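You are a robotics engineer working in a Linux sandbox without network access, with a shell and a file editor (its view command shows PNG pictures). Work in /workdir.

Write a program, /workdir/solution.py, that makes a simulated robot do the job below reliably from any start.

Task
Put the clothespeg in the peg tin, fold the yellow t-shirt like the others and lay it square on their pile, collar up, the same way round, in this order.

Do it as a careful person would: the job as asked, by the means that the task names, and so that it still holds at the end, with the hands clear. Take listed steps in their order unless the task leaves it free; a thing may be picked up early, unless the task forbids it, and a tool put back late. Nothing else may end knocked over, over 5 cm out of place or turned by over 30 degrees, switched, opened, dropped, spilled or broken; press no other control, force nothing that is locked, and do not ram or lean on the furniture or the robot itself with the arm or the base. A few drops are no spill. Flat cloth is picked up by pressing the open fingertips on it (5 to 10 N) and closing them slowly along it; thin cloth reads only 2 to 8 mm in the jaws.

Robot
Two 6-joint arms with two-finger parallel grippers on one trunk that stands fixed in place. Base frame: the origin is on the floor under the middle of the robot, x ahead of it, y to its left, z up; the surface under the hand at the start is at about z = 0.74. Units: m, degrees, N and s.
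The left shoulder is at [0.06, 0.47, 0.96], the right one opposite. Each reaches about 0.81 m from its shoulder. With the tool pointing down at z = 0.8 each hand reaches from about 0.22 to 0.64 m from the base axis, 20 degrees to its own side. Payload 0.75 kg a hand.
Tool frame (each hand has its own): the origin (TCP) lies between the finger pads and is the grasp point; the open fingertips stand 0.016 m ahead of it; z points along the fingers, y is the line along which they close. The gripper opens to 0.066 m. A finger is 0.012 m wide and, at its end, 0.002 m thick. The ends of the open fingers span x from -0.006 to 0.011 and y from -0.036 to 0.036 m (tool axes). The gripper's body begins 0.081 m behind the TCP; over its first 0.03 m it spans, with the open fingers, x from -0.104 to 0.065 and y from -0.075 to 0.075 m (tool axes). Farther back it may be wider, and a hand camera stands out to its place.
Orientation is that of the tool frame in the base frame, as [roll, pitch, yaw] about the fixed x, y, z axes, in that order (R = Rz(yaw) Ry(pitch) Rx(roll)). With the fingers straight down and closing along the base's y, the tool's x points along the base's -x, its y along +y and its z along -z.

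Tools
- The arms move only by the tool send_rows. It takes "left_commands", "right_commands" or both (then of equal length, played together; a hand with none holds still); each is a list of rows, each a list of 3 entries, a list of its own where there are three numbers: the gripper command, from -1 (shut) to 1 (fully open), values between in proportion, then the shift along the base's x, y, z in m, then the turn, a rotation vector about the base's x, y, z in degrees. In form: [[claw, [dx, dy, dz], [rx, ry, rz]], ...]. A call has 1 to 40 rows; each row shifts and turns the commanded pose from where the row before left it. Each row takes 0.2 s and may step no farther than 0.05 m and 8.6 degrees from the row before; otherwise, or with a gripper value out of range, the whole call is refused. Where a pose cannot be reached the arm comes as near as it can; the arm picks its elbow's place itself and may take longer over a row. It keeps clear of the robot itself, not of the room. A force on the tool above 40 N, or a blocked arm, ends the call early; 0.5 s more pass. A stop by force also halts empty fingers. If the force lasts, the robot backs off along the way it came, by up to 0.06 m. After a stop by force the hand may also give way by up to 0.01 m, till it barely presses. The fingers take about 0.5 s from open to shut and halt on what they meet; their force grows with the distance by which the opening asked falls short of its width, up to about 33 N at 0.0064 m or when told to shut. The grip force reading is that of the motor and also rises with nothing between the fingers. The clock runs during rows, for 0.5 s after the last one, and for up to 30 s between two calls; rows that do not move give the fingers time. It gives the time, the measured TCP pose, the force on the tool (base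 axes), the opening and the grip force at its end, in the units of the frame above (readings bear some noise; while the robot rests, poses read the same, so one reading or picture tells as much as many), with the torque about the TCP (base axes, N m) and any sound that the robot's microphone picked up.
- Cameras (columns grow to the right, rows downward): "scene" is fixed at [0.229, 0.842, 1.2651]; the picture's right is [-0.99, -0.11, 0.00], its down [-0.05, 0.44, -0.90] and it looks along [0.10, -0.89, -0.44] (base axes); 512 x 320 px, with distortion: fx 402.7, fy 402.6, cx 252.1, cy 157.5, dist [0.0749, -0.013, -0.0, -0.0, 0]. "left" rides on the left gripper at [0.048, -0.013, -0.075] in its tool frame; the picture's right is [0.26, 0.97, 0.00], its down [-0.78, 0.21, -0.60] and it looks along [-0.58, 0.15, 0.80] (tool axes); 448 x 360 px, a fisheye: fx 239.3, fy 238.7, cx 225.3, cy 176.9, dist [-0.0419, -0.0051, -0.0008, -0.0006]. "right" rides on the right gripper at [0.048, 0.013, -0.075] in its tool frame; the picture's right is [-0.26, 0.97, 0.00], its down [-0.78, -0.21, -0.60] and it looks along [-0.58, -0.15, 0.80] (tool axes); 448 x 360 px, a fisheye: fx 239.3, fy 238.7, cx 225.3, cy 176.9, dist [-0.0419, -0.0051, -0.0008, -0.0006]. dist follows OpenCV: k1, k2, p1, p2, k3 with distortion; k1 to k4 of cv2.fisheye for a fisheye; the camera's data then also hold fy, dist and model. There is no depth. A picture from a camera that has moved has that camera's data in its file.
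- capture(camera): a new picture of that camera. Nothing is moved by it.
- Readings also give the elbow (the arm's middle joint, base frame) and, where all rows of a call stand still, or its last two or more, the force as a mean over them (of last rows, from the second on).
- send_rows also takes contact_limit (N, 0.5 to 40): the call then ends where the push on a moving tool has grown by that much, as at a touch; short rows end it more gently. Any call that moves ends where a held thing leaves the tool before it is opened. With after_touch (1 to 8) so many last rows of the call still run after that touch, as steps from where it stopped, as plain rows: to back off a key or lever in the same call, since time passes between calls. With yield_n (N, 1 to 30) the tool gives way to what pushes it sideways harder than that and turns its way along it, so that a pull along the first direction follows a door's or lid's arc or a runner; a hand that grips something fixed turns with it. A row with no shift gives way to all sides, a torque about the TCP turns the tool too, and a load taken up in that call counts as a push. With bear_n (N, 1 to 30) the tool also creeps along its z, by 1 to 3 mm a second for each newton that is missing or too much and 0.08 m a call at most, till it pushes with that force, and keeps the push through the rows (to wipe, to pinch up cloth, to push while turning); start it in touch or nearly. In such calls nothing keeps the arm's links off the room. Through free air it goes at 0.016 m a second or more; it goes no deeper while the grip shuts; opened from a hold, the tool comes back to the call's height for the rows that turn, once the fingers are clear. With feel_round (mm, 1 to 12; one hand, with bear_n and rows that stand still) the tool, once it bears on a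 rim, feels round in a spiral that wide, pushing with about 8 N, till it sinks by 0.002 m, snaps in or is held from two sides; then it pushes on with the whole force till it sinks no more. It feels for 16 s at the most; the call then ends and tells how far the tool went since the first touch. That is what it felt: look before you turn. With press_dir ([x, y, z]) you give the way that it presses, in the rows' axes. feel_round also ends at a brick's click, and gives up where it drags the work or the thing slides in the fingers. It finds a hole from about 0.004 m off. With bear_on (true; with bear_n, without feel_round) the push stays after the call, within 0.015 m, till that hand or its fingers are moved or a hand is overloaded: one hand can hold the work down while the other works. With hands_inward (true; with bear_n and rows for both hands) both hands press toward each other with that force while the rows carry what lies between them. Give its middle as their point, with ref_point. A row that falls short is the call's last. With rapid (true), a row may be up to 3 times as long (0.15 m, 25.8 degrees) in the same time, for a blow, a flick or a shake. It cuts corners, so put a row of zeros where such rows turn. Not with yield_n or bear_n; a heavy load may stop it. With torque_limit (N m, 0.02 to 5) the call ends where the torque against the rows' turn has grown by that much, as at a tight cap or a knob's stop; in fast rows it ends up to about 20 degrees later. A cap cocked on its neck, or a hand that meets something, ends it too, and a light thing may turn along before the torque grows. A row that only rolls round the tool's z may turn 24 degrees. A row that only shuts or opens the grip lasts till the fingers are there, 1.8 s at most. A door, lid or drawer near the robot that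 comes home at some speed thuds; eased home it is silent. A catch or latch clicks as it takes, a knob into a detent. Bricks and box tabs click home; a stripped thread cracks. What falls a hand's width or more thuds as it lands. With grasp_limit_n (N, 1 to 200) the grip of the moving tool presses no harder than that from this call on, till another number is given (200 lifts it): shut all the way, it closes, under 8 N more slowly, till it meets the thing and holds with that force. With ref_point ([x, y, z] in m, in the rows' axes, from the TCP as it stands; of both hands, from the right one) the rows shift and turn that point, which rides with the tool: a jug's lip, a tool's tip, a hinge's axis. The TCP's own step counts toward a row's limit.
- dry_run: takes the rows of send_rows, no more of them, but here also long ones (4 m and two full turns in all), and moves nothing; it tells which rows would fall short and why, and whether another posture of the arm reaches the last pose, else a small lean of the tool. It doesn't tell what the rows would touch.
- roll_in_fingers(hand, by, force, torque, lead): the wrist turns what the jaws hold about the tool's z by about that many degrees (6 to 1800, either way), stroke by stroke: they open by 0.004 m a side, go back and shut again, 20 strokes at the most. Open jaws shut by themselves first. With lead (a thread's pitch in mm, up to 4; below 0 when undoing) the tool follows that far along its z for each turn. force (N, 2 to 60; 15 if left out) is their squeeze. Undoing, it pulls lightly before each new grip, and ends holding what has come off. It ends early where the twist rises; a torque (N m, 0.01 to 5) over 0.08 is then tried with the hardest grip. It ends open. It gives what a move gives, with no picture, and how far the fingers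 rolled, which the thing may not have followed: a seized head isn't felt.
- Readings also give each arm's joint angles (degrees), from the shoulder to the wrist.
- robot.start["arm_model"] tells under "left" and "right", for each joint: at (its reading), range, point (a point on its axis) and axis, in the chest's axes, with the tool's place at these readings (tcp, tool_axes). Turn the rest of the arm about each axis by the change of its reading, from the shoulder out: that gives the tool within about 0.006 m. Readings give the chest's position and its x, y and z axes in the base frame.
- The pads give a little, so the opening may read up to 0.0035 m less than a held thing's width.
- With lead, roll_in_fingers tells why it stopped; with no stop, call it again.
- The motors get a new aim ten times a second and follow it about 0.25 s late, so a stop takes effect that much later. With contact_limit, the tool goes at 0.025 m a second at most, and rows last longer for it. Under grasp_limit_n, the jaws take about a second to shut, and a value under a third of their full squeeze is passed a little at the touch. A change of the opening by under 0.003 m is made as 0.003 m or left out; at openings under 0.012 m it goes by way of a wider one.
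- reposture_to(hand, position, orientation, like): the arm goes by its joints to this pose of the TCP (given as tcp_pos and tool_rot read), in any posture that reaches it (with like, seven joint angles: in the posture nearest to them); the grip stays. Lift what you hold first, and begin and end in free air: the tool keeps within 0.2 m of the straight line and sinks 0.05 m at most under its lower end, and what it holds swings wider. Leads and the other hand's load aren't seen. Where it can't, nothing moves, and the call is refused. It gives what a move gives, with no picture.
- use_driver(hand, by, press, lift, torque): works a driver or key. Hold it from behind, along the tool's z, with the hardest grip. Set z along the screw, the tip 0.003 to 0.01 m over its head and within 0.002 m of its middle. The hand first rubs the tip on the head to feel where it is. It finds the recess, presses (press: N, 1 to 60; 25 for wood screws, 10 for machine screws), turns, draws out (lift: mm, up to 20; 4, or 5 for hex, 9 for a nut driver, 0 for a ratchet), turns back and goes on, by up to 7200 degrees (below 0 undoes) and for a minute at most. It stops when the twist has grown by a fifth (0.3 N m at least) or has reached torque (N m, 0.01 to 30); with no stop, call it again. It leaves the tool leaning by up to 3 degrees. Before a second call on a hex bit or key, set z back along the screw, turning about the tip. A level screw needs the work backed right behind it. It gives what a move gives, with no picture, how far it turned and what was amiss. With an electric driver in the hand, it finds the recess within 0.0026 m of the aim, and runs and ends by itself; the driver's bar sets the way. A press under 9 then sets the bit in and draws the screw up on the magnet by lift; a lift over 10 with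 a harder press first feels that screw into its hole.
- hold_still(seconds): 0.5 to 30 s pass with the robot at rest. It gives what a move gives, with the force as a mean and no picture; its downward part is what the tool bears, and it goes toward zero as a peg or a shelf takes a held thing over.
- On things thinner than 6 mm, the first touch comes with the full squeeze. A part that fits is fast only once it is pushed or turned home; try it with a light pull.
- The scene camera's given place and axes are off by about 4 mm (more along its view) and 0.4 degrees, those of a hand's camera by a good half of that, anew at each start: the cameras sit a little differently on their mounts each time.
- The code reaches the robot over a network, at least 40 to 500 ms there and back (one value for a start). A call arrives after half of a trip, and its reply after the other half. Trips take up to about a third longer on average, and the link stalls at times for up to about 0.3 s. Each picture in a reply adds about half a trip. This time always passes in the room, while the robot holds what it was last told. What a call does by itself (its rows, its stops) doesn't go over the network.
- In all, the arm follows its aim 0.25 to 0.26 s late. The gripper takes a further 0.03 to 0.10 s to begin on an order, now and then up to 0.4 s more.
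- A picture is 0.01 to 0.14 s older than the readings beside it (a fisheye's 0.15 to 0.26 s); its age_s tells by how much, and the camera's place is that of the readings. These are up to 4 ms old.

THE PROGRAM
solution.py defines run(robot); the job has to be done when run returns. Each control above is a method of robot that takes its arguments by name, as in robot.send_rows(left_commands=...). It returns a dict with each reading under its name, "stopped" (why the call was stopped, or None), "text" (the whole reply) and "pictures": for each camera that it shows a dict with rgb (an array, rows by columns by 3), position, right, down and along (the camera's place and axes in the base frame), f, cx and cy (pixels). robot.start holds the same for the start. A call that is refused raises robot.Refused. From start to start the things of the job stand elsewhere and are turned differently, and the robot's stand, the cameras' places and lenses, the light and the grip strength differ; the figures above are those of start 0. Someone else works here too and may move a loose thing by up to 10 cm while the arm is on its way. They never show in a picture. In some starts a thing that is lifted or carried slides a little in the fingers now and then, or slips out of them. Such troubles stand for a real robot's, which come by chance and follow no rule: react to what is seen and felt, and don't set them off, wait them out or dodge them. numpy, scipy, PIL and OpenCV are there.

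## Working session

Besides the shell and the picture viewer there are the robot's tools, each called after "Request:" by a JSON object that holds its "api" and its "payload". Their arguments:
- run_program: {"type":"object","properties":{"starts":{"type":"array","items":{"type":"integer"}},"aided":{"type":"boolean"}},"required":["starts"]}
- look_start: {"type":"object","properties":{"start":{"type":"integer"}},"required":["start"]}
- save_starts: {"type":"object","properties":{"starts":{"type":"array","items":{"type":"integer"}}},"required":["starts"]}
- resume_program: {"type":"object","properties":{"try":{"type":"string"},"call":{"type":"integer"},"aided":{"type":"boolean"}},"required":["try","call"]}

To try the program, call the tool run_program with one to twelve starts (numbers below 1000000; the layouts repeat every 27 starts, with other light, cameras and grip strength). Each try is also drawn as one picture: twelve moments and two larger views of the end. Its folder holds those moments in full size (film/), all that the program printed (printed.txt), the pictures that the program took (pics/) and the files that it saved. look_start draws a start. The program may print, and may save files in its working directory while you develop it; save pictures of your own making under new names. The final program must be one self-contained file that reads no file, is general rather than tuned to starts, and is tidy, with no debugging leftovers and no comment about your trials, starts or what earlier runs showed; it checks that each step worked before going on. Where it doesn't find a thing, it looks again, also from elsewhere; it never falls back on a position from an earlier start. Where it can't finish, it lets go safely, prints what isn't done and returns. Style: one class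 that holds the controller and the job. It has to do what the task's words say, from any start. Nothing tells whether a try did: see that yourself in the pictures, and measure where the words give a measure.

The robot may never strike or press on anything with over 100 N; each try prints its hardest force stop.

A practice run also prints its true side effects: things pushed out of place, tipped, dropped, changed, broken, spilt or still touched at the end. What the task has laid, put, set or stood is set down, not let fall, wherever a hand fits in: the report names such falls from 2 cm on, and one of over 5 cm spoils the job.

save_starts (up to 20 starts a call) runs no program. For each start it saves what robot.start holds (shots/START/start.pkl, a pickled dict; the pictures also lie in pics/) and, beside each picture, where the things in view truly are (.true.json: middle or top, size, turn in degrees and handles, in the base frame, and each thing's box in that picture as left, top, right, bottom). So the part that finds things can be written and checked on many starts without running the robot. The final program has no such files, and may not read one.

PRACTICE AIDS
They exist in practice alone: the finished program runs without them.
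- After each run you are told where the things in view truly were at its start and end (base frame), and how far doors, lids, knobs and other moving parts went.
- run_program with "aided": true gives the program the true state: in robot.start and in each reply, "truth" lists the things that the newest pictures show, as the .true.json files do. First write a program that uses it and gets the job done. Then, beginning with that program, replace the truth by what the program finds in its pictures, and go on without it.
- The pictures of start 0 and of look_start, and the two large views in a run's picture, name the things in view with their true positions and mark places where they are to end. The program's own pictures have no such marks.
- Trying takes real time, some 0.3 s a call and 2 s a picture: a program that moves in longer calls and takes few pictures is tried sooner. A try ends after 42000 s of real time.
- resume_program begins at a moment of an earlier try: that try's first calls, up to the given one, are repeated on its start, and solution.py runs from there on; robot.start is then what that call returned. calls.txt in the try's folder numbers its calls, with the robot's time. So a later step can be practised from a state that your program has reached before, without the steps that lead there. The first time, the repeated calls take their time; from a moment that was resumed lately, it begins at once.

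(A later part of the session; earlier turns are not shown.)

```bash
cd /workdir; cat dev/part1.py
```

```text
"""Puts the clothespeg in its tin, then folds the yellow t-shirt onto the pile of the others.

The shirt is opened out and laid face up, folded in half, and draped on the pile so that both of its sides turn
under. That takes both hands, so the tray and the pile are shifted for the while and put back at the end.
"""
from itertools import combinations, product
from types import SimpleNamespace

import cv2
import numpy as np
from scipy import ndimage
from scipy.optimize import least_squares
from scipy.spatial.transform import Rotation

TABLE, RIM, PILE_TOP = 0.74, 0.78, 0.782
MIDDLE = 0.1
OPEN, SHUT = 1.0, -1.0
SIDE = {"left": 1, "right": -1}
OTHER = {"left": "right", "right": "left"}

UPPER_ARM, FOREARM, HAND, ELBOW_BEND = 0.3058, 0.3, 0.1997, np.radians(11.27)
FINGERTIP, REACH = 0.016, 0.594
DOWN = np.diag([-1.0, 1.0, -1.0])
FLANGE = np.array([[0, 0, 1.0], [0, 1, 0], [-1, 0, 0]])
PALM_BALLS = [[0, y, -0.096, 0.023] for y in np.linspace(-0.06, 0.06, 6)] + [
    [0, 0, -0.13, 0.033], [0, 0, -0.165, 0.033], [-0.05, 0, -0.115, 0.022], [-0.082, 0, -0.118, 0.03],
    [0.05, 0, -0.08, 0.022]]
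HAND_BALLS = np.array([[0, 0, -0.015, 0.02], [0, 0, -0.055, 0.03]] + PALM_BALLS)

CELL = 0.004
MAP_X, MAP_Y = np.meshgrid(np.arange(0.12, 1.0, CELL), np.arange(-0.8, 0.8, CELL), indexing="ij")
MAP = np.stack([MAP_X, MAP_Y], -1)

# One half of each outline, as (along, across). A shirt's collar points along; the flat shirt's origin is on its hem.
SHIRT, FOLDED, TRAY, TIN = (np.concatenate([half, np.array(half)[::-1] * [1, -1]]) for half in (
    [[0.407, 0], [0.42, 0.06], [0.379, 0.14], [0.305, 0.25], [0.225, 0.2], [0.24, 0.153], [0, 0.146]],
    [[0.096, 0], [0.106, 0.052], [0.095, 0.062], [0.085, 0.088], [-0.095, 0.083], [-0.106, 0.07]],
    [[0.135, 0.1], [0.12, 0.115], [-0.12, 0.115], [-0.135, 0.1]],
    [[0.08, 0.042], [-0.08, 0.042]]))
SHIRT_LENGTH, APPLE, APPLE_AREA = 0.42, 0.277, 0.0031
HEM_HOLD, SLEEVE_HOLD, SHOULDER_HOLD = np.array([[0.017, 0.132], [0.333, 0.185], [0.362, 0.13]])
HALF_FOLD, SIDE_FOLD = 0.212, 0.085


# ---------------------------------------------------------------- geometry

def wrap(angle, period=360):
    return (angle + period / 2) % period - period / 2


def hinge(x):
    return np.maximum(x, 0)


def length(v):
    return np.linalg.norm(v, axis=-1)


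def unit(v):
    return np.asarray(v, float) / (length(v) + 1e-12)


def bearing(v):
    return np.degrees(np.arctan2(v[1], v[0]))


def toward(angle):
    return np.stack([np.cos(np.radians(angle)), np.sin(np.radians(angle))], -1)


def at(xy, z):
    xy = np.asarray(xy, float)[..., :2]
    return np.concatenate([xy, np.full(xy.shape[:-1] + (1,), z)], -1)


def placed(points, frame):
    """Points given in a frame (x, y, angle), in the base frame."""
    points, frame = np.asarray(points), np.asarray(frame)
    return frame[..., :2] + points[..., :1] * toward(frame[..., 2]) + points[..., 1:] * toward(frame[..., 2] + 90)


def local(points, frame):
    """Points of the base frame in a frame (x, y, angle)."""
    frame = np.asarray(frame)
    offset, u = points - frame[..., :2], toward(frame[..., 2])
    return np.stack([offset[..., 0] * u[..., 0] + offset[..., 1] * u[..., 1],
                     offset[..., 1] * u[..., 0] - offset[..., 0] * u[..., 1]], -1)


def about(axis, radians):
    c, s, i, j = np.cos(radians), np.sin(radians), (axis + 1) % 3, (axis + 2) % 3
    R = np.eye(3)
    R[i, i], R[i, j], R[j, i], R[j, j] = c, -s, s, c
    return R


def leaning(lean, azimuth):
    """The rotation that swings a downward tool's tip toward the azimuth."""
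    turn = about(2, np.radians(azimuth))
    return turn @ about(1, -np.radians(lean)) @ turn.T


def tool(yaw=0, lean=0, azimuth=None):
    """A downward tool whose camera looks toward yaw; its jaws close across that."""
    return leaning(lean, yaw if azimuth is None else azimuth) @ about(2, np.radians(yaw)) @ DOWN


def jaws(opening):
    return opening / 0.033 - 1


def block(frame, outline, top):
    """A thing that stands in the way, as a box around its outline."""
    return SimpleNamespace(frame=np.array(frame), half=np.max(outline, 0), top=top)


def distance_to(box, points):
    beside = length(hinge(abs(local(points[..., :2], box.frame)) - box.half))
    return np.hypot(beside, hinge(points[..., 2] - box.top))


STAND = block([-0.1, 0, 0], [[0.3, 0.6]], 0.83)


# ---------------------------------------------------------------- the arms

def shoulder(hand):
    return np.array([0.06, 0.47 * SIDE[hand], 0.96])


def heading(hand, p):
    return bearing(np.asarray(p)[:2] - shoulder(hand)[:2])


def radius(hand, p):
    return length(np.asarray(p)[..., :2] - shoulder(hand)[:2])


def easy_yaw(hand, p, yaw):
    """Of yaw and its opposite, the one that needs the lesser roll of the wrist."""
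    return heading(hand, p) + wrap(yaw - heading(hand, p), 180)


def elbow(hand, q):
    return shoulder(hand) + (about(2, -SIDE[hand] * q[0]) @ about(1, q[1] + ELBOW_BEND))[:, 2] * UPPER_ARM


def forward(hand, q):
    s = SIDE[hand]
    fore = about(2, -s * q[0]) @ about(1, q[1] + q[2] - np.pi / 2)
    wrist = fore @ about(0, -s * q[3]) @ about(1, q[4]) @ about(0, -s * q[5])
    return elbow(hand, q) + fore[:, 0] * FOREARM + wrist[:, 0] * HAND, wrist @ FLANGE


def inverse(hand, p, R):
    s = SIDE[hand]
    w = p - R[:, 2] * HAND - shoulder(hand)
    d = np.sqrt(w @ w)
    waist = np.arctan2(w[1], w[0])
    rise = np.arccos(min(1, (UPPER_ARM**2 + d * d - FOREARM**2) / (2 * UPPER_ARM * d)))
    inner = np.arccos(max(-1, (UPPER_ARM**2 + FOREARM**2 - d * d) / (2 * UPPER_ARM * FOREARM)))
    q1 = np.arctan2(np.hypot(w[0], w[1]), w[2]) - rise - ELBOW_BEND
    q2 = np.pi - inner + ELBOW_BEND
    M = (about(2, waist) @ about(1, q1 + q2 - np.pi / 2)).T @ R @ FLANGE.T
    return np.array([-s * waist, q1, q2, -s * np.arctan2(M[1, 0], -M[2, 0]),
                     np.arctan2(np.hypot(M[1, 0], M[2, 0]), M[0, 0]), -s * np.arctan2(M[0, 1], M[0, 2])])


def strain(hand, p, R):
    """Above zero where the pose lies beyond the arm's reach or the wrist's bend."""
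    q = np.degrees(inverse(hand, p, R))
    return max(length(p - R[:, 2] * HAND - shoulder(hand)) - REACH, (q[4] - 120) * 0.003, (q[1] - 67) * 0.0015)


def within_reach(hand, p, R):
    """The pose, leaned outward by as little as reach asks, and drawn in if that is not enough."""
    if strain(hand, p, R) <= 0:
        return p, R
    azimuth, offset = heading(hand, p), p - shoulder(hand)
    present = np.degrees(np.arctan2(R[:2, 2] @ toward(azimuth), -R[2, 2]))
    low, high = 0, max(0, np.degrees(np.arctan2(np.hypot(*offset[:2]), -offset[2])) - 26 - present)
    for _ in range(9):
        middle = (low + high) / 2
        low, high = (low, middle) if strain(hand, p, leaning(middle, azimuth) @ R) <= 0 else (middle, high)
    R = leaning(high, azimuth) @ R
    for _ in range(40):
        excess = strain(hand, p, R)
        if excess <= 1e-4:
            break
        p = p - at(toward(azimuth), 0) * excess
    return p, R


def stance(tips, yaws, things, give, lean=0, seed=None):
    """Tool poses for given fingertips that are in reach and keep clear of each other and of the things.

    Each tool twists away from its yaw, and leans along and across it, by as little as it must; give weighs these.
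    """
    def poses(x):
        turns = {hand: leaning(across, yaws[hand] + 90) @ tool(yaws[hand] + twist, lean + along, yaws[hand])
                 for hand, (twist, along, across) in zip(tips, x.reshape(-1, 3))}
        return {hand: dict(p=tips[hand] - R[:, 2] * FINGERTIP, R=R) for hand, R in turns.items()}

    def faults(x):
        found, hulls = [], []
        for hand, pose in poses(x).items():
            p, R = pose["p"], pose["R"]
            q, wrist = inverse(hand, p, R), p - R[:, 2] * HAND
            balls = np.r_[np.c_[HAND_BALLS[:, :3] @ R.T + p, HAND_BALLS[:, 3]],
                          np.c_[np.linspace(wrist, elbow(hand, q), 8), np.full(8, 0.033)]]
            q, body = np.degrees(q), balls[2:]
            found += [length(wrist - shoulder(hand)) - REACH + 0.003, (q[1] - 66) * 0.0015, (q[4] - 118) * 0.002,
                      (22 - q[4]) * 0.001, (abs(q[3]) - 100) * 0.0003, (abs(q[5]) - 168) * 0.001,
                      TABLE + 0.012 - min(body[:, 2] - body[:, 3])]
            found += [0.014 - min(distance_to(box, body) - body[:, 3]) for box in (STAND, *things)]
            hulls.append(balls)
        if len(hulls) == 2:
            a, b = hulls
            found.append(0.018 - np.min(length(a[:, None, :3] - b[:, :3]) - a[:, None, 3] - b[:, 3]))
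        return hinge(np.array(found))

    weights = np.tile(give, len(tips))
    x = np.zeros(len(weights)) if seed is None else seed
    if faults(0 * x).any():
        for softness in (0.01, 0.003, 0.001):
            x = least_squares(lambda y: np.r_[(y - 100) / weights, faults(y - 100) / softness], x + 100,
                              x_scale=10, diff_step=2e-3, max_nfev=12, ftol=1e-3).x - 100
    else:
        x = 0 * x
    return SimpleNamespace(poses=poses(x), turns=x, effort=length(x / weights), fault=faults(x).max())


# ---------------------------------------------------------------- pictures

def picture(data):
    u, _, v = np.linalg.svd(np.array([data["right"], data["down"], data["along"]], float).T)
    return SimpleNamespace(
        rgb=np.asarray(data["rgb"]), position=np.array(data["position"], float), R=u @ v, colours=None,
        focal=np.array([data["f"], data.get("fy", data["f"])]), centre=np.array([data["cx"], data["cy"]]),
        dist=np.array(data.get("dist", np.zeros(5)), float), fisheye=data.get("model") == "fisheye")


def project(pic, points):
    c = (points - pic.position) @ pic.R
    r = np.hypot(c[..., 0], c[..., 1]) + 1e-12
    t = np.arctan2(r, c[..., 2]) if pic.fisheye else r / np.maximum(c[..., 2], 1e-3)
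    terms = pic.dist[:4] if pic.fisheye else pic.dist[[0, 1, 4]]
    bent = t * np.polyval(np.r_[terms[::-1], 1], np.minimum(t * t, 2.2))
    return c[..., :2] * (bent / r)[..., None] * pic.focal + pic.centre


def rectify(pic, image, z):
    """The image as seen from straight above, for what lies at height z."""
    uv = project(pic, at(MAP, z)).astype(np.float32)
    return cv2.remap(np.asarray(image, np.float32), uv[..., 0], uv[..., 1], cv2.INTER_LINEAR)


def table_pixels(pic):
    rgb = cv2.GaussianBlur(pic.rgb.astype(np.float32), (0, 0), 1.2)
    light = rgb.sum(2) + 1
    blue = (rgb[..., 2] - rgb[..., 0]) / light
    sure = (blue > 0.06) & (light > 150)
    if not sure.any():
        return sure
    return (blue > 0.55 * np.median(blue[sure])) & (light > 0.55 * np.median(light[sure]))


def table_grain(pic):
    """The table top's mottling on the map, and where it is seen."""
    sight = at(MAP, TABLE) - pic.position
    sight /= length(sight)[..., None]
    seen = rectify(pic, ndimage.binary_erosion(table_pixels(pic), iterations=3), TABLE) > 0.99
    seen = (seen & (sight @ pic.R[:, 2] > 0.45) & (sight[..., 2] < -0.33)).astype(np.float32)
    grey = np.log(cv2.GaussianBlur(pic.rgb.astype(np.float32), (0, 0), 0.8) @ np.float32([0.45, 0.4, 0.15]) + 5)
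    grey = rectify(pic, grey, TABLE) * seen
    fine, coarse = (cv2.GaussianBlur(grey, (0, 0), s) / (cv2.GaussianBlur(seen, (0, 0), s) + 1e-4) for s in (0.9, 3))
    grain = (fine - coarse) * seen
    spread = 1.48 * np.median(abs(grain[seen > 0])) + 1e-6 if seen.any() else 1
    return np.clip(grain / spread, -2.5, 2.5).astype(np.float32), seen


def match_grain(first, second, search, half=14, stride=12):
    """Pairs of map points at which two pictures show the same patch of the table."""
    (a, seen_a), (b, seen_b) = first, second
    size, pad = 2 * half + 1, half + search
    usable = (cv2.blur(seen_a, (size, size)) > 0.6) & (cv2.blur(seen_b, (size, size)) > 0.4)
    a, b, pairs = np.pad(a, half), np.pad(b, pad), []
    for i, j in np.argwhere(usable[::stride, ::stride]) * stride:
        score = cv2.matchTemplate(b[i:i + 2 * pad + 1, j:j + 2 * pad + 1], a[i:i + size, j:j + size], cv2.TM_CCORR)
        _, best, _, (v, u) = cv2.minMaxLoc(score)
        if not (0 < u < 2 * search and 0 < v < 2 * search) or best < 0.2 * size**2:
            continue
        before, after = score[[u - 1, u], [v, v - 1]], score[[u + 1, u], [v, v + 1]]
        shift = np.array([u, v]) - search + 0.5 * (before - after) / (before + after - 2 * best - 1e-6)
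        score[max(0, u - 3):u + 4, max(0, v - 3):v + 4] = 0
        if score.max() < 0.72 * best:
            pairs.append([MAP[i, j], MAP[i, j] + shift * CELL])
    return np.reshape(pairs, (-1, 2, 2))


def colours(pic):
    """Sort a picture's pixels by their tint against the table's; the robot's own dark parts are not clear."""
    rgb = cv2.GaussianBlur(pic.rgb.astype(np.float32), (0, 0), 0.7) + 3
    warm, green = np.log(rgb[..., 0] / rgb[..., 2]), np.log(rgb[..., 1] / np.sqrt(rgb[..., 0] * rgb[..., 2]))
    table = table_pixels(pic)
    table = table if table.sum() > 500 else np.ones_like(table)
    warm, green = warm - min(np.median(warm[table]), -0.2), green - np.clip(np.median(green[table]), -0.03, 0.05)
    light = rgb.max(2) / np.median(rgb.max(2)[table])
    core = (warm > 0.78) & (green > np.maximum(0.125, 0.11 * warm)) & (light > 0.3)
    yellow = ndimage.binary_dilation(core, iterations=3) & (warm > 0.66) & (green > 0.07)
    dark = (light < 0.62) & (abs(warm - 0.35) < 0.25) & (abs(green) < 0.1) | (light < 0.2)
    dark = ndimage.binary_dilation(ndimage.binary_opening(dark, iterations=2), iterations=3)
    return {"yellow": yellow, "clear": ~dark, "red": (warm > 0.6) & (green < -0.22),
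            "green": (green > 0.13) & (abs(warm - 0.35) < 0.3) & (light > 0.3),
            "table": (warm < 0.19) & (abs(green) < 0.1) & (light > 0.3),
            "pale": (warm > 0.28) & (warm < 1.2) & (abs(green - 0.02) < 0.13) & (light > 0.6) & ~yellow}


def survey(pics, colour, z):
    """The share of the views that see a colour at each place of the map; near and steep views count most."""
    votes, weights = 0, 1e-9
    for pic in pics:
        pic.colours = pic.colours or colours(pic)
        sight = at(MAP, z) - pic.position
        distance = length(sight)
        clear, found = np.moveaxis(rectify(pic, np.dstack([pic.colours["clear"], pic.colours[colour]]), z), -1, 0)
        weight = (clear > 0.99) * (sight @ pic.R[:, 2] > 0.3 * distance) * sight[..., 2]**6 / distance**8
        votes, weights = votes + weight * found, weights + weight
    return votes / weights


# ---------------------------------------------------------------- shapes on the map

def largest(mask, around=None):
    """The largest patch of a mask, or the one that is largest around a place, with its holes filled."""
    labels, _ = ndimage.label(ndimage.binary_opening(mask))
    counted = labels.ravel() if around is None else labels[length(MAP - around) < 0.08]
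    return ndimage.binary_fill_holes(labels == 1 + np.argmax(np.bincount(counted, minlength=2)[1:]))


def area(mask):
    return mask.sum() * CELL**2


def overlap(a, b):
    return (a & b).sum() / max(1, (a | b).sum())


def painted(polygon):
    image = np.zeros(MAP_X.shape, np.uint8)
    cv2.fillPoly(image, [np.round((polygon - MAP[0, 0])[:, ::-1] / CELL * 16).astype(np.int32)], 1, shift=4)
    return image > 0


def border(mask):
    contours, _ = cv2.findContours(mask.astype(np.uint8), cv2.RETR_EXTERNAL, cv2.CHAIN_APPROX_NONE)
    columns, rows = max(contours, key=len)[:, 0].T
    return MAP[rows, columns]


def convex(points):
    return cv2.convexHull(points.astype(np.float32))[:, 0].astype(float)


def hull_of(mask):
    return painted(convex(border(mask))) if mask.any() else mask


def dense(polygon, step=0.006):
    return np.concatenate([np.linspace(a, b, int(length(b - a) / step + 0.5), endpoint=False)
                           for a, b in zip(polygon, np.roll(polygon, -1, 0))])


def depth_in(mask):
    """The distance from a mask's edge, above zero inside it."""
    return (ndimage.distance_transform_edt(mask) - ndimage.distance_transform_edt(~mask) - mask + 0.5) * CELL


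def lookup(field, points, order=1):
    return ndimage.map_coordinates(field, np.moveaxis((points - MAP[0, 0]) / CELL, -1, 0), order=order, mode="nearest")


def settle(misses, start, scales=(0.02, 0.005)):
    """Adjust frames (x, y, angle, ...) until most of the misses vanish; give them and their cost."""
    x, size = np.array(start, float), np.resize([0.01, 0.01, 3], len(start))
    for scale in scales:
        result = least_squares(lambda y: misses(x + (y - 10) * size), np.full(len(x), 10.0), loss="cauchy",
                               f_scale=scale, diff_step=0.01, max_nfev=15)
        x = x + (result.x - 10) * size
    return x, result.cost


def fit_outline(mask, points, middle, angles):
    """The frame at which an outline's points lie best on a mask's edge, and the share of them that do."""
    depth = depth_in(mask)
    frame, _ = min((settle(lambda x: lookup(depth, placed(points, x)), [*middle, angle]) for angle in angles),
                   key=lambda fit: fit[1])
    return frame, np.mean(abs(lookup(depth, placed(points, frame))) < 0.01)


def find_thing(mask, outline, angles=range(0, 360, 45)):
    mask = largest(mask)
    if area(mask) < 0.5 * area(painted(outline + 0.5)):
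        return None
    frame, share = fit_outline(mask, dense(outline), MAP[mask].mean(0), angles)
    return frame if share > 0.55 else None


def find_peg(pale, ground, where):
    """The best match for a pale bar of the peg's size with nothing but the ground around it: (score, frame)."""
    cells = np.stack(np.mgrid[-20:21, -20:21], -1) * CELL
    pale, ground, best = pale.astype(np.float32), ground.astype(np.float32), (0, np.zeros(3))
    for angle in range(0, 180, 6):
        beyond = np.max(abs(local(cells, [0, 0, angle])) - [0.055, 0.008], -1)
        bar, ring = (np.float32(part / part.sum()) for part in (beyond < 0, abs(beyond - 0.012) < 0.005))
        score = (cv2.filter2D(pale, -1, bar - ring) * hinge(2 * cv2.filter2D(ground, -1, ring) - 1)) * where
        if score.max() > best[0]:
            best = (score.max(), np.r_[MAP.reshape(-1, 2)[score.argmax()], angle])
    return best
```

```bash
cd /workdir; cat dev/part2.py
```

```text
# ---------------------------------------------------------------- the shirt's lie

SHIRT_DEPTH = depth_in(painted(SHIRT + [0.3, 0]))
NO_CREASE = np.array([-1.0, 0, 0])


def shirt_depth(points, frame):
    return lookup(SHIRT_DEPTH, local(points, frame) + [0.3, 0])


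def mirrored(points, crease):
    """A crease is a frame on the fold line whose first axis points into the cloth."""
    return placed(local(points, crease) * [-1, 1], crease)


def lying_at(points, frame, crease):
    """Where points of the flat shirt lie when it is folded over at a crease."""
    points = local(placed(points, frame), crease)
    return placed(np.stack([abs(points[..., 0]), points[..., 1]], -1), crease)


def folded_depth(points, frame, crease):
    layers = np.maximum(shirt_depth(points, frame), shirt_depth(mirrored(points, crease), frame))
    return np.minimum(layers, local(points, crease)[..., 0])


def read_lie(mask):
    """Explain a silhouette as the shirt lying flat, or folded over once along one of the silhouette's sides."""
    depth, edge, outline = depth_in(mask), border(mask), dense(SHIRT, 0.015)
    edge = edge[::max(1, len(edge) // 100)]
    corners = cv2.approxPolyDP(convex(edge).astype(np.float32)[:, None], 0.015, True)[:, 0].astype(float)
    sides = sorted(zip(corners, np.roll(corners, -1, 0)), key=lambda side: -length(side[1] - side[0]))
    creases = [np.r_[(a + b) / 2, bearing(b - a) + 90] for a, b in sides[:3] if length(b - a) > 0.2]
    middles, angles = MAP[::5, ::5][mask[::5, ::5]], np.arange(0, 360, 10)[:, None]
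    frames = np.concatenate([middles - 0.22 * toward(angles), np.repeat(angles[..., None], len(middles), 1)], -1)

    def misses(frame, crease, every=1):
        return np.concatenate([folded_depth(edge[::every], frame, crease),
                               hinge(-lookup(depth, lying_at(outline[::every], frame, crease)))], -1)

    lies = []
    for crease in [NO_CREASE] + creases:
        cost = np.minimum(abs(misses(frames[:, :, None], crease, 3)), 0.03).mean(-1)
        least = cost.min(1)
        dips = np.flatnonzero((least <= np.roll(least, 1)) & (least <= np.roll(least, -1)))
        for i in sorted(dips, key=least.__getitem__)[:4]:
            x, rest = settle(lambda x: misses(x[:3], x[3:]), np.r_[frames[i, cost[i].argmin()], crease], (0.015, 0.006))
            lies.append(SimpleNamespace(frame=x[:3], crease=x[3:], cost=rest * (0.75 if crease is NO_CREASE else 1)))
    lie = min(lies, key=lambda lie: lie.cost)
    lie.mask, lie.depth, lie.overlap = mask, depth, overlap(mask, folded_depth(MAP, lie.frame, lie.crease) > 0)
    return lie


def lies_open(lie):
    """Whether the shirt's whole trunk lies flat, with little cloth anywhere else but in the sleeves."""
    along, across = np.moveaxis(local(MAP, lie.frame), -1, 0)
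    depth = shirt_depth(MAP, lie.frame)
    trunk = (depth > 0.008) & (abs(across) < 0.135)
    shares = [lie.mask[trunk & (across * side > 0.05) & ((along > 0.2) == upper)].mean()
              for side, upper in product((1, -1), (True, False))]
    return min(shares) > 0.93 and area(lie.mask & (depth < -0.012)) < 0.003


def free_spot(lie, point):
    """Where a point near the shirt's rim lies, how the shirt's width runs there, and how doubtful that is."""
    outline, flat, crease, doubt = dense(SHIRT), placed(point, lie.frame), lie.crease, 0
    around = lying_at(outline[length(outline - point) < 0.055], lie.frame, crease)
    covered = shirt_depth(mirrored(flat, crease)[None], lie.frame)[0] > -0.015
    if abs(local(flat, crease)[0]) > 0.035 and (covered or np.mean(abs(lookup(lie.depth, around)) < 0.013) < 0.6):
        crease, doubt = NO_CREASE, 2.5
    spot, beside, inward = lying_at([point, point * [1, 0.99], point + 0.05 * unit([0.14, 0] - point)],
                                    lie.frame, crease)
    inner = MAP[lie.depth > 0.008]
    nearest = inner[np.argmin(length(inner - spot))]
    if point[0] < 0.1:
        near = MAP[lie.mask & (length(MAP - nearest) < 0.06)]
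        tip = near[np.argmin(near @ unit(inward - spot))]
        nearest = tip + 0.02 * unit(inward - spot)
    if length(nearest - spot) < (0.09 if point[0] < 0.1 else 0.025):
        return SimpleNamespace(p=nearest, across=bearing(beside - spot), doubt=doubt)
    return None


def fit_halved(mask, apple, guess):
    """The frame of the shirt folded in half, and how far along it the fold lies."""
    depth, top = depth_in(mask), dense(SHIRT)
    top = top[(top[:, 0] > 0.3) & (abs(top[:, 1]) < 0.11)]
    outline = np.r_[top, np.linspace([HALF_FOLD - 0.01, -0.11], [HALF_FOLD - 0.01, 0.11], 36)]

    def misses(frame):
        return np.r_[lookup(depth, placed(outline, frame)), np.repeat(local(apple, frame)[1] / 2, 80)]

    frame, _ = settle(misses, [*(apple - APPLE * toward(guess)), guess], (0.03, 0.01))
    along, across = local(MAP[mask], frame).T
    fold, collar = np.percentile(along[abs(across) < SIDE_FOLD], [1, 99.8])
    return np.r_[placed([collar - SHIRT_LENGTH, 0], frame), frame[2]], fold + SHIRT_LENGTH - collar


# ---------------------------------------------------------------- pushing the pile

RUN_UP, PUSH_LEAN = 0.035, 22
PUSH_WRISTS = (HAND + FINGERTIP) * toward([80, 60])
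PUSH_KINDS = list(product((0, 90, 180, 270), (-5, -2.5, 0, 2.5, 5)))
POSE_STEP = np.array([0.02, 0.02, 10])
POSES = np.stack(np.mgrid[14:37, -36:8, :36], -1) * POSE_STEP


def pose_cells(frames):
    cells = (frames - POSES[0, 0, 0]) / POSE_STEP
    return np.clip(cells[..., 0], 0, 22), np.clip(cells[..., 1], 0, 43), cells[..., 2] % 36


def pose_lookup(field, frames):
    return ndimage.map_coordinates(np.dstack([field, field[..., :1]]), pose_cells(frames), order=1)


def arc(starts, face, bend, travel):
    """The pile's frames, and the fingertips' (x, y, way), as one of its faces is pushed along a circle."""
    behind, aside = (0.114, -0.008 * bend) if face % 180 == 0 else (0.09, -0.01 * bend)
    turned, starts = np.degrees(bend * travel)[:, None], starts[..., None, :]
    shifts = (travel * np.sinc(turned[:, 0] / 360))[:, None] * toward(face + turned[:, 0] / 2)
    touches = placed([-behind, aside], np.c_[shifts, turned + face])
    return (np.concatenate([placed(shifts, starts), starts[..., 2:] + turned], -1),
            np.concatenate([placed(touches, starts), starts[..., 2:] + turned + face], -1))


def push_toil(path, travel, room):
    """For each hand, what it costs to push so far along a path; endless from where it lacks reach or room."""
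    ways, toil = toward(path[..., 2]), {}
    tips = path[..., :2] - np.where(travel > 0, 0, RUN_UP)[:, None] * ways
    aside = 0.033 * ways[..., ::-1] * [1, -1]
    free = (np.minimum(lookup(room, tips + aside, 0), lookup(room, tips - aside, 0)) > 0.022) & (tips[..., 0] > 0.27)
    for hand, effort in (("left", 1.8), ("right", 1)):
        stretch = np.minimum(*(np.hypot(radius(hand, tips - back * ways), up - 0.21) for back, up in PUSH_WRISTS))
        easy = free & (stretch < REACH - 0.008) & (radius(hand, tips - 0.06 * ways) > 0.28)
        toil[hand] = np.where(np.logical_and.accumulate(easy, -1) & (travel > 0), effort + 2 * travel, np.inf)
    return toil


def push_guide(error, room, table):
    """For each pose of the pile: the risk of passing there, and the toil left, on average, till error is under 1."""
    clearance = np.min([lookup(room, placed(point, POSES)) for point in dense(convex(FOLDED * 1.07), 0.04)], 0)
    risk = (hinge(0.025 - clearance) / 0.012)**2 + (hinge(0.115 - lookup(table, POSES[..., :2])) / 0.025)**2
    travel, moves = np.arange(16) * 0.02, []
    for face, bend in PUSH_KINDS:
        frames, path = arc(POSES, face, bend, travel)
        cells = np.ravel_multi_index(np.rint(pose_cells(frames)).astype(int), risk.shape, mode="wrap")
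        toil = np.minimum(*push_toil(path, travel, room).values()) + np.maximum.accumulate(risk.ravel()[cells], -1)
        moves.append((cells.astype(np.uint16), toil.astype(np.float32)))
    rest = np.full(risk.shape, 40.0)
    for _ in range(14):
        best = np.min([(toil + np.float32(rest.ravel())[cells]).min(-1) for cells, toil in moves], 0)
        rest = np.where(error(POSES) < 1, error(POSES) / 2, np.minimum(best, 40))
        rest = ndimage.gaussian_filter(rest, 0.5, mode=("nearest", "nearest", "wrap"))
    return SimpleNamespace(risk=risk, rest=rest, room=room)


def best_push(frame, guide):
    """The hand, the fingertips' path and the pile's next frame for the push that leaves the least toil."""
    travel, options = np.arange(31) * 0.01, []
    for face, bend in PUSH_KINDS:
        frames, path = arc(frame, face, bend, travel)
        after = pose_lookup(guide.rest, frames) + np.maximum.accumulate(pose_lookup(guide.risk, frames))
        for hand, toil in push_toil(path, travel, guide.room).items():
            n = np.argmin(toil + after)
            options.append(SimpleNamespace(toil=(toil + after)[n], hand=hand, path=path[:n + 1], frame=frames[n]))
    return min(options, key=lambda option: option.toil)
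```

```bash
cd /workdir; sed -n 1,380p dev/part3.py
```

```text
# ---------------------------------------------------------------- the job

class Folder:
    """Drives both arms through the job. A step that goes wrong raises RuntimeError and is made good by its caller."""

    def __init__(self, robot):
        self.robot, self.state = robot, robot.start
        self.error = {"left": np.zeros(12), "right": np.zeros(12), "scene": np.zeros(6)}
        self.mount, self.command, self.aim, self.yaw = {}, {}, {}, {}
        self.things, self.homes, self.table, self.edge, self.turns, self.loaded = {}, {}, None, None, None, False
        for hand in SIDE:
            p, R = forward(hand, self.joints(hand))
            pic = picture(robot.start["pictures"][hand])
            self.mount[hand] = (R.T @ (pic.position - p), R.T @ pic.R)
            self.aim[hand] = SimpleNamespace(grip=OPEN)
            self.resync(hand)

    @staticmethod
    def expect(condition, trouble):
        if not condition:
            raise RuntimeError(trouble)

    # ------------------------------------------------------------ moving

    def joints(self, hand):
        return np.radians(np.delete(self.state[hand + "_joint angles"], 2))

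    def pose(self, hand):
        """Where the tool truly is."""
        return forward(hand, self.joints(hand) + self.error[hand][:6])

    def tip(self, hand):
        p, R = self.pose(hand)
        return p + R[:, 2] * FINGERTIP

    def width(self, hand):
        return self.state[hand + "_gripper_width"]

    def holds(self, hand):
        return self.aim[hand].grip == SHUT and self.width(hand) > 0.0008

    def resync(self, hand):
        self.command[hand] = forward(hand, self.joints(hand))
        self.aim[hand].p, self.aim[hand].R = self.pose(hand)

    def leg_rows(self, hands, leg):
        """Rows for one straight leg, spaced evenly within the limits of a row."""
        shares, step, paths, grips = np.linspace(0, 1, 13), leg.get("step", 0.047), {}, {}
        for hand in hands:
            aim, goal = self.aim[hand], leg.get(hand, {})
            p, R, grip = np.asarray(goal.get("p", aim.p), float), goal.get("R", aim.R), goal.get("grip", aim.grip)
            roll = [inverse(hand, *within_reach(hand, *pose))[5] for pose in ((aim.p, aim.R), (p, R))]
            spin = -SIDE[hand] * (roll[1] - roll[0]) if abs(roll[1] - roll[0]) > 1.5 else 0
            turn = Rotation.from_matrix(R @ about(2, -spin) @ aim.R.T).as_rotvec()
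            paths[hand] = (aim.p, p - aim.p, aim.R, turn, spin)
            grips[hand] = (aim.grip if leg.get("gently") else grip, grip)
            aim.p, aim.R, aim.grip = p, R, grip

        def commanded(hand, share):
            p, shift, R, turn, spin = paths[hand]
            R = Rotation.from_rotvec(turn * share).as_matrix() @ R @ about(2, spin * share)
            return forward(hand, inverse(hand, *within_reach(hand, p + shift * share, R)) - self.error[hand][:6])

        def steps(hand, shares):
            poses = [self.command[hand]] + [commanded(hand, share) for share in shares[1:]]
            turns = Rotation.from_matrix([b[1] @ a[1].T for a, b in zip(poses, poses[1:])]).as_rotvec(degrees=True)
            return np.diff([p for p, _ in poses], axis=0), turns, poses[-1]

        loads = [np.maximum(length(shifts) / step, length(turns) / 8.2)
                 for shifts, turns, _ in (steps(hand, shares) for hand in hands)]
        effort = np.r_[0, np.cumsum(np.max(loads, 0) + 1e-6)]
        count = max(leg.get("rows", 1), int(np.ceil(effort[-1] - 0.01)))
        moves = {hand: steps(hand, np.interp(np.linspace(0, effort[-1], count + 1), effort, shares)) for hand in hands}
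        rows = {hand: [] for hand in hands}
        for i in range(count):
            parts = 1 + int(max(max(length(shifts[i]) / (step + 0.0029), length(turns[i]) / 8.55)
                                for shifts, turns, _ in moves.values()))
            for hand, (shifts, turns, self.command[hand]) in moves.items():
                grip = np.interp(i + 1, [0, count], grips[hand])
                rows[hand] += [[float(grip), (shifts[i] / parts).tolist(), (turns[i] / parts).tolist()]] * parts
        return rows

    def move(self, *legs):
        """Play legs of the form {hand: {p, R, grip}, step, rows, gently}."""
        hands = [hand for hand in SIDE if any(hand in leg for leg in legs)]
        parts = [self.leg_rows(hands, leg) for leg in legs]
        rows = {hand: [row for part in parts for row in part[hand]] for hand in hands}
        for first in range(0, len(rows[hands[0]]), 40):
            self.state = self.robot.send_rows(**{hand + "_commands": rows[hand][first:first + 40] for hand in hands})
            if self.state["stopped"] or "out of reach" in self.state["text"]:
                for hand in hands:
                    self.resync(hand)
                raise RuntimeError(f"a move ended early ({self.state['stopped'] or 'out of reach'})")

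    def raised(self, hands, by, **more):
        return {hand: dict(p=self.aim[hand].p + [0, 0, by], **more) for hand in hands}

    @staticmethod
    def parked(*hands):
        return {hand: dict(p=[0.34, 0.42 * SIDE[hand], 1.04], R=tool(-25 * SIDE[hand]), grip=OPEN) for hand in hands}

    def let_go(self, hands, opening=0.035):
        self.move({hand: dict(grip=jaws(opening)) for hand in hands}, self.raised(hands, 0.08))

    def unwind(self):
        """Bring back a wrist that has swung over into its other posture."""
        for hand in SIDE:
            q = np.degrees(self.joints(hand))
            if q[4] < 0 or abs(q[3]) > 130:
                p, R = self.tip(hand) * [0, 1, 0] / 2 + [0.38, 0.2 * SIDE[hand], 1.05], tool(-25 * SIDE[hand])
                self.state = self.robot.reposture_to(
                    hand=hand, position=p.tolist(), orientation=Rotation.from_matrix(R).as_euler("xyz", True).tolist(),
                    like=np.insert(np.degrees(inverse(hand, p, R)), 2, 0).tolist())
                self.resync(hand)

    def stance(self, tips, yaws, give=(20, 25, 5), **more):
        return stance(tips, yaws, self.things.values(), give, **more)

    def pinch(self, spots, yaws, opening, z=TABLE, press=0.008):
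        """Press the open fingertips on the cloth, close them along it and lift it a little."""
        plan = self.stance({hand: at(spot, z) for hand, spot in spots.items()}, yaws)
        self.expect(plan.fault < 0.006, "the cloth is out of reach")
        self.yaw.update({hand: yaws[hand] + twist for hand, twist in zip(spots, plan.turns[::3])})
        goals, self.turns = {hand: pose["p"] for hand, pose in plan.poses.items()}, None

        def above(height, **more):
            return {hand: dict(p=goal + [0, 0, height], **more) for hand, goal in goals.items()}

        self.move({hand: dict(pose, p=pose["p"] + [0, 0, 0.11], grip=jaws(opening))
                   for hand, pose in plan.poses.items()}, above(0.045))
        for hand, goal in goals.items():
            miss = np.clip(self.pose(hand)[0] - goal, -0.015, 0.015)[:2] + 0.003 * toward(heading(hand, goal))
            goals[hand] = goal - at(miss, 0)
        self.move(above(0.002), above(0.002 - press), dict(above(-0.001 - press, grip=SHUT), rows=3, gently=True))
        self.expect(all(map(self.holds, spots)), "a pinch came up empty")
        self.move(above(0.037))
        self.expect(all(map(self.holds, spots)), "a pinch came up empty")

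    def carry(self, *way, turn=0, step=0.047):
        """Take what both hands hold through pairs of fingertip places, turning the hands on the way."""
        legs = []
        for tips in way:
            self.yaw = {hand: self.yaw[hand] + turn / len(way) for hand in SIDE}
            yaws = {hand: heading(hand, tips[hand]) + np.clip(self.yaw[hand] - heading(hand, tips[hand]), -150, 150)
                    for hand in SIDE}
            plan = self.stance({hand: tips[hand] for hand in SIDE}, yaws, (25, 25, 20), seed=self.turns)
            legs.append(dict(plan.poses, step=step))
            self.turns = plan.turns
        self.move(*legs)
        self.expect(all(map(self.holds, SIDE)), "the shirt slipped")

    def hoist(self, goal):
        """Lift what both hands hold and swing it round to a pair of places, never wider than it was picked up."""
        start = {hand: self.tip(hand) + [0, 0, 0.07] for hand in SIDE}
        (first, first_line), (last, last_line) = (((t["left"] + t["right"]) / 2, t["left"] - t["right"])
                                                  for t in (start, goal))
        turn, way = wrap(bearing(last_line) - bearing(first_line)), [start]
        for share in np.linspace(0, 1, 2 + int(abs(turn) / 25))[1:]:
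            span = length(first_line[:2]) + share * (length(last_line[:2]) - length(first_line[:2]))
            line = at(span * toward(bearing(first_line) + share * turn), share * last_line[2])
            way.append({hand: first + share * (last - first) + SIDE[hand] * line / 2 for hand in SIDE})
        self.carry(*way, turn=turn)

    def tauten(self, tips, most):
        """Draw the hands apart from these places till the cloth holds them back; give the span to keep."""
        middle, line = (tips["left"] + tips["right"]) / 2, tips["left"] - tips["right"]
        span = length(line)
        while True:
            reached = length(self.tip("left") - self.tip("right"))
            if span - reached > 0.016 or span > most:
                return reached + 0.013
            span += 0.022
            self.carry({hand: middle + SIDE[hand] * unit(line) * span / 2 for hand in SIDE})

    # ------------------------------------------------------------ seeing

    def place_camera(self, pic, error=None):
        """Set a picture's true viewpoint from its read one and the camera's errors."""
        e = self.error[pic.name] if error is None else error
        slip = Rotation.from_rotvec(e[-3:]).as_matrix()
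        if pic.name == "scene":
            pic.position, pic.R = pic.read[0] + e[:3], pic.read[1] @ slip
        else:
            p, R = forward(pic.name, pic.read + e[:6])
            offset, axes = self.mount[pic.name]
            pic.position, pic.R = p + R @ (offset + e[6:9]), R @ axes @ slip
        return pic

    def adopt(self, name, data):
        pic = picture(data)
        pic.name, pic.read = name, (pic.position, pic.R)
        if name != "scene":
            offset, axes = self.mount[name]
            R = pic.R @ axes.T
            pic.read = inverse(name, pic.position - R @ offset, R)
        return self.place_camera(pic)

    def shoot(self, name):
        return self.adopt(name, self.robot.capture(camera=name)["pictures"][name])

    def tour(self, stops, middle=0):
        """Pictures by both hands from mirrored stops (place, yaw, lean), and one of the scene."""
        pics = []
        for (x, y, z), yaw, lean in stops:
            self.move({hand: dict(p=[x, middle + y * k, z], R=tool(yaw * k, lean), grip=OPEN) for hand, k in SIDE.items()})
            pics += [self.shoot(hand) for hand in SIDE]
        return pics + [self.shoot("scene")]

    def look_round(self, shift=0):
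        return self.tour([((0.36, 0.2 + shift, 1.08), -20, -15), ((0.46, 0.3 + shift, 1.02), -110, 10),
                          ((0.5, 0.36 + shift, 1.1), 10, 10), ((0.42, 0.18 + shift, 1.0), 50, -20),
                          ((0.33, 0.25 + shift, 1.12), -45, 10)])

    def look_down(self):
        return self.tour([((0.37, 0.17, 1.12), -25, 0), ((0.5, 0.19, 1.08), -30, 10)], MIDDLE - 0.03)

    def look_at(self, hand, xy):
        pics = []
        for swing, back in ((-15, 0.05), (15, 0.11)):
            yaw, back = heading(hand, xy) + swing, max(back, radius(hand, xy) + back - 0.56)
            self.move({hand: dict(p=at(xy[:2] - toward(yaw) * back, 1.06), R=tool(yaw), grip=OPEN)})
            pics.append(self.shoot(hand))
        return pics

    def calibrate(self, pics):
        """Find the joints' and cameras' errors that make all pictures agree on the table's mottling."""
        arm = np.r_[np.radians([1.5, 0.7, 0.7, 4, 1.5, 3]), [0.0025] * 3, np.radians([0.2] * 3)]
        spread = np.r_[arm, arm, [0.005] * 3, np.radians([0.4] * 3)]
        parts = {"left": slice(0, 12), "right": slice(12, 24), "scene": slice(24, 30)}
        scaled = np.zeros(30)

        def gaps(x):
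            for pic in pics:
                self.place_camera(pic, (x * spread)[parts[pic.name]])
            origins = np.array([pic.position for pic in pics])[owners]
            lines = np.einsum("nkij,nkj->nki", np.array([pic.R for pic in pics])[owners], sights)
            points = origins + lines * (TABLE - origins[..., 2:]) / lines[..., 2:]
            return (points[:, 0] - points[:, 1])[:, :2]

        for search, tolerances in ((24, (0.03, 0.01, 0.004)), (8, (0.004,)), (4, (0.003,))):
            grains, owners, sights = [table_grain(pic) for pic in pics], [], []
            for i, j in combinations(range(len(pics)), 2):
                for pair in match_grain(grains[j], grains[i], search):
                    owners.append((j, i))
                    sights.append([(at(xy, TABLE) - pics[k].position) @ pics[k].R for xy, k in zip(pair, (j, i))])
            if len(owners) < 30:
                return False
            owners, sights = np.array(owners), np.array(sights)
            for tolerance in np.repeat(tolerances, 2):
                weight = 1 / np.hypot(tolerance, length(gaps(scaled)))[:, None] / np.sqrt(1 + len(owners) / 200)
                scaled = least_squares(lambda x: np.r_[(gaps(x) * weight).ravel(), x], scaled, max_nfev=4).x
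            agreeing = np.mean(length(gaps(scaled)) < 0.005)
        if agreeing > 0.6:
            self.error = {name: (scaled * spread)[part] for name, part in parts.items()}
            for hand, aim in self.aim.items():
                aim.p, aim.R = forward(hand, inverse(hand, *self.command[hand]) + self.error[hand][:6])
        return agreeing > 0.6

    def shirt_in(self, pics, z=TABLE + 0.006):
        return largest((survey(pics, "yellow", z) > 0.5) & (self.table > -0.07) & (MAP_X < 0.84))

    def tray_in(self, pics, middle, angles):
        """The tray's frame, from all sides but its left one, which may overhang the table."""
        filled = (survey(pics, "pale", RIM - 0.003) + survey(pics, "yellow", RIM - 0.003) > 0.5) & (self.table > 0.005)
        rim = dense(TRAY)
        frame, share = fit_outline(hull_of(largest(filled, middle)), rim[rim[:, 1] < 0.08], middle, angles)
        return frame if share > 0.5 and length(frame[:2] - middle) < 0.14 else None

    def tin_in(self, pics):
        return find_thing(hull_of(largest((survey(pics, "red", RIM) > 0.5) & (MAP_X < 0.83) & (MAP_Y < 0))), TIN)

    def pile_in(self, pics, angles=range(0, 360, 45)):
        cloth = np.maximum(survey(pics, "green", PILE_TOP - 0.005), survey(pics, "yellow", PILE_TOP + 0.015) * self.loaded)
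        return find_thing((cloth > 0.5) & (self.table > -0.04), FOLDED, angles)

    def peg_in(self, pics):
        """The peg's place and yaw and the level that it lies on: the table, the pile or the tin."""
        tin, pile, beyond, finds = self.things["tin"], self.things["pile"], self.table < 0.008, []
        on_table = (self.table > 0.02) & (MAP_X < 0.82) & (distance_to(tin, at(MAP, TABLE)) > 0.01)
        on_pile = distance_to(pile, at(MAP, TABLE)) == 0
        in_tin = (abs(local(MAP, tin.frame)) < tin.half - 0.012).all(-1)
        for colour, level, where in (("table", TABLE, on_table), ("green", PILE_TOP, on_pile),
                                     ("red", TABLE + 0.012, in_tin)):
            ground = sum(survey(pics, name, level + 0.01) for name in {colour, "table"})
            score, peg = find_peg(survey(pics, "pale", level + 0.01) * ~beyond, np.maximum(ground, beyond), where)
            finds.append((score, np.r_[peg, level]))
        score, peg = max(finds, key=lambda find: find[0])
        return peg if score > 0.5 else None

    def take_stock(self):
        """Calibrate the arms, and find the table, the tin, the pile and the tray."""
        pics = [self.adopt(name, data) for name, data in self.robot.start["pictures"].items()]
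        for shift in (0, 0.05, -0.02):
            pics = [self.place_camera(pic) for pic in pics[-11:] + self.look_round(shift)]
            if not self.calibrate(pics):
                continue
            self.table = depth_in(hull_of(largest(survey(pics, "table", TABLE) > 0.6)))
            self.edge, heap = MAP_X[(self.table > 0) & (abs(MAP_Y) < 0.2)].min(initial=1), self.shirt_in(pics, RIM)
            found = {"tin": (self.tin_in(pics), TIN, RIM + 0.005), "pile": (self.pile_in(pics), FOLDED, PILE_TOP),
                     "tray": (self.tray_in(pics, MAP[heap].mean(0), range(-60, 90, 30)) if heap.any() else None, TRAY, RIM)}
            if all(frame is not None for frame, _, _ in found.values()):
                self.things = {name: block(*thing) for name, thing in found.items()}
                return pics
        raise RuntimeError("the tin, the pile and the tray with the shirt were not all found")

    # ------------------------------------------------------------ the peg

    def grasp_peg(self, hand, peg, lean):
        """Hover over the peg, follow it if it has moved, and take it by its middle."""
        for _ in range(4):
            yaw = easy_yaw(hand, peg, peg[2])
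            p, R = within_reach(hand, at(peg, peg[3] + 0.018), tool(yaw, lean))
            hover = p - R[:, 2] * 0.13 - at(toward(yaw), 0) * 0.03
            self.move({hand: dict(p=hover, R=R, grip=OPEN), **self.parked(OTHER[hand])})
            seen = self.peg_in([self.shoot(hand)])
            self.expect(seen is not None and radius(hand, seen) < 0.72, "the peg is no longer where it was")
            shift, turn, peg = length(seen[:2] - peg[:2]), abs(wrap(seen[2] - peg[2], 180)), seen
            if shift < 0.015 and turn < 15:
                break
        p = at(peg, peg[3] + 0.018)
        self.move({hand: dict(p=p + [0, 0, 0.04], grip=jaws(0.04))})
        self.move({hand: dict(p=p - np.clip(self.pose(hand)[0] - p, -0.012, 0.012) * [1, 1, 0]), "step": 0.025},
                  {hand: dict(grip=SHUT), "rows": 2})
        self.expect(0.008 < self.width(hand) < 0.024, "the grasp missed the peg")

    def deliver_peg(self, hand, p, R):
        """Carry the peg to a place and set it down."""
        clear = max(0.845, self.aim[hand].p[2] + 0.04)
        self.move({hand: dict(p=at(self.aim[hand].p, clear))}, {hand: dict(p=at(p, clear + 0.02), R=R)},
                  {hand: dict(p=p + [0, 0, 0.065])})
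        self.expect(self.width(hand) > 0.008, "the peg slipped")
        self.move({hand: dict(p=p - np.clip(self.pose(hand)[0] - p, -0.015, 0.015) * [1, 1, 0]), "step": 0.025})
        self.expect(self.width(hand) > 0.008, "the peg slipped")
        self.let_go([hand], 0.03)

    def stow_peg(self, pics):
        """The right hand serves the tin; the left one first brings over a peg that lies too far off for it."""
        tin = self.things["tin"]
        for attempt in range(10):
            try:
                close = self.look_at("right", tin.frame)
                frame, peg = self.tin_in(close), self.peg_in(pics + close)
                tin.frame = tin.frame if frame is None else frame
                self.expect(peg is not None, "the peg is not in sight")
                ends = local(placed([[0.055, 0], [-0.055, 0]], peg[:3]), tin.frame)
                if (abs(ends) < tin.half - 0.002).all():
                    return
                if radius("right", peg) > 0.61 and radius("left", peg) < radius("right", peg):
                    self.grasp_peg("left", peg, 0)
                    self.deliver_peg("left", np.array([max(0.38, self.edge + 0.09), -0.03, TABLE + 0.019]), tool(-20))
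                    pics = self.look_down()
                else:
                    p = at(tin.frame, TABLE + 0.024)
                    R = within_reach("right", p, tool(easy_yaw("right", p, tin.frame[2])))[1]
                    self.grasp_peg("right", peg, np.clip(np.degrees(np.arcsin(-R[2, 0])), -25, 25))
                    self.deliver_peg("right", p + at(R[:2, 2] * 0.006, 0.006 * abs(R[2, 1])), R)
                    pics = []
            except RuntimeError as trouble:
                print("Peg:", trouble)
                self.let_go(SIDE, 0.04)
                pics = self.look_round(0.02 * (attempt % 3))
        raise RuntimeError("the peg could not be brought into the tin")

    # ------------------------------------------------------------ the tray and the pile

    def shift_tray(self, goal):
        """Slide the tray by its right rim."""
        tray = self.things["tray"]
        for _ in range(5):
            self.move(self.parked("right"))
            frame = self.tray_in(self.look_at("left", tray.frame), tray.frame[:2], tray.frame[2] + np.array([-15, 15]))
            tray.frame = tray.frame if frame is None else frame
            if length(tray.frame[:2] - goal[:2]) < 0.02 and abs(wrap(tray.frame[2] - goal[2])) < 10:
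                return
            rim = min((tray.half - 0.003) * [[1, 0], [-1, 0], [0, 1], [0, -1]], key=lambda p: placed(p, tray.frame)[1])
            start, end = placed(rim, tray.frame), placed(rim, goal)
            yaw = easy_yaw("left", start, tray.frame[2] + bearing(rim) + 90)
            try:
```

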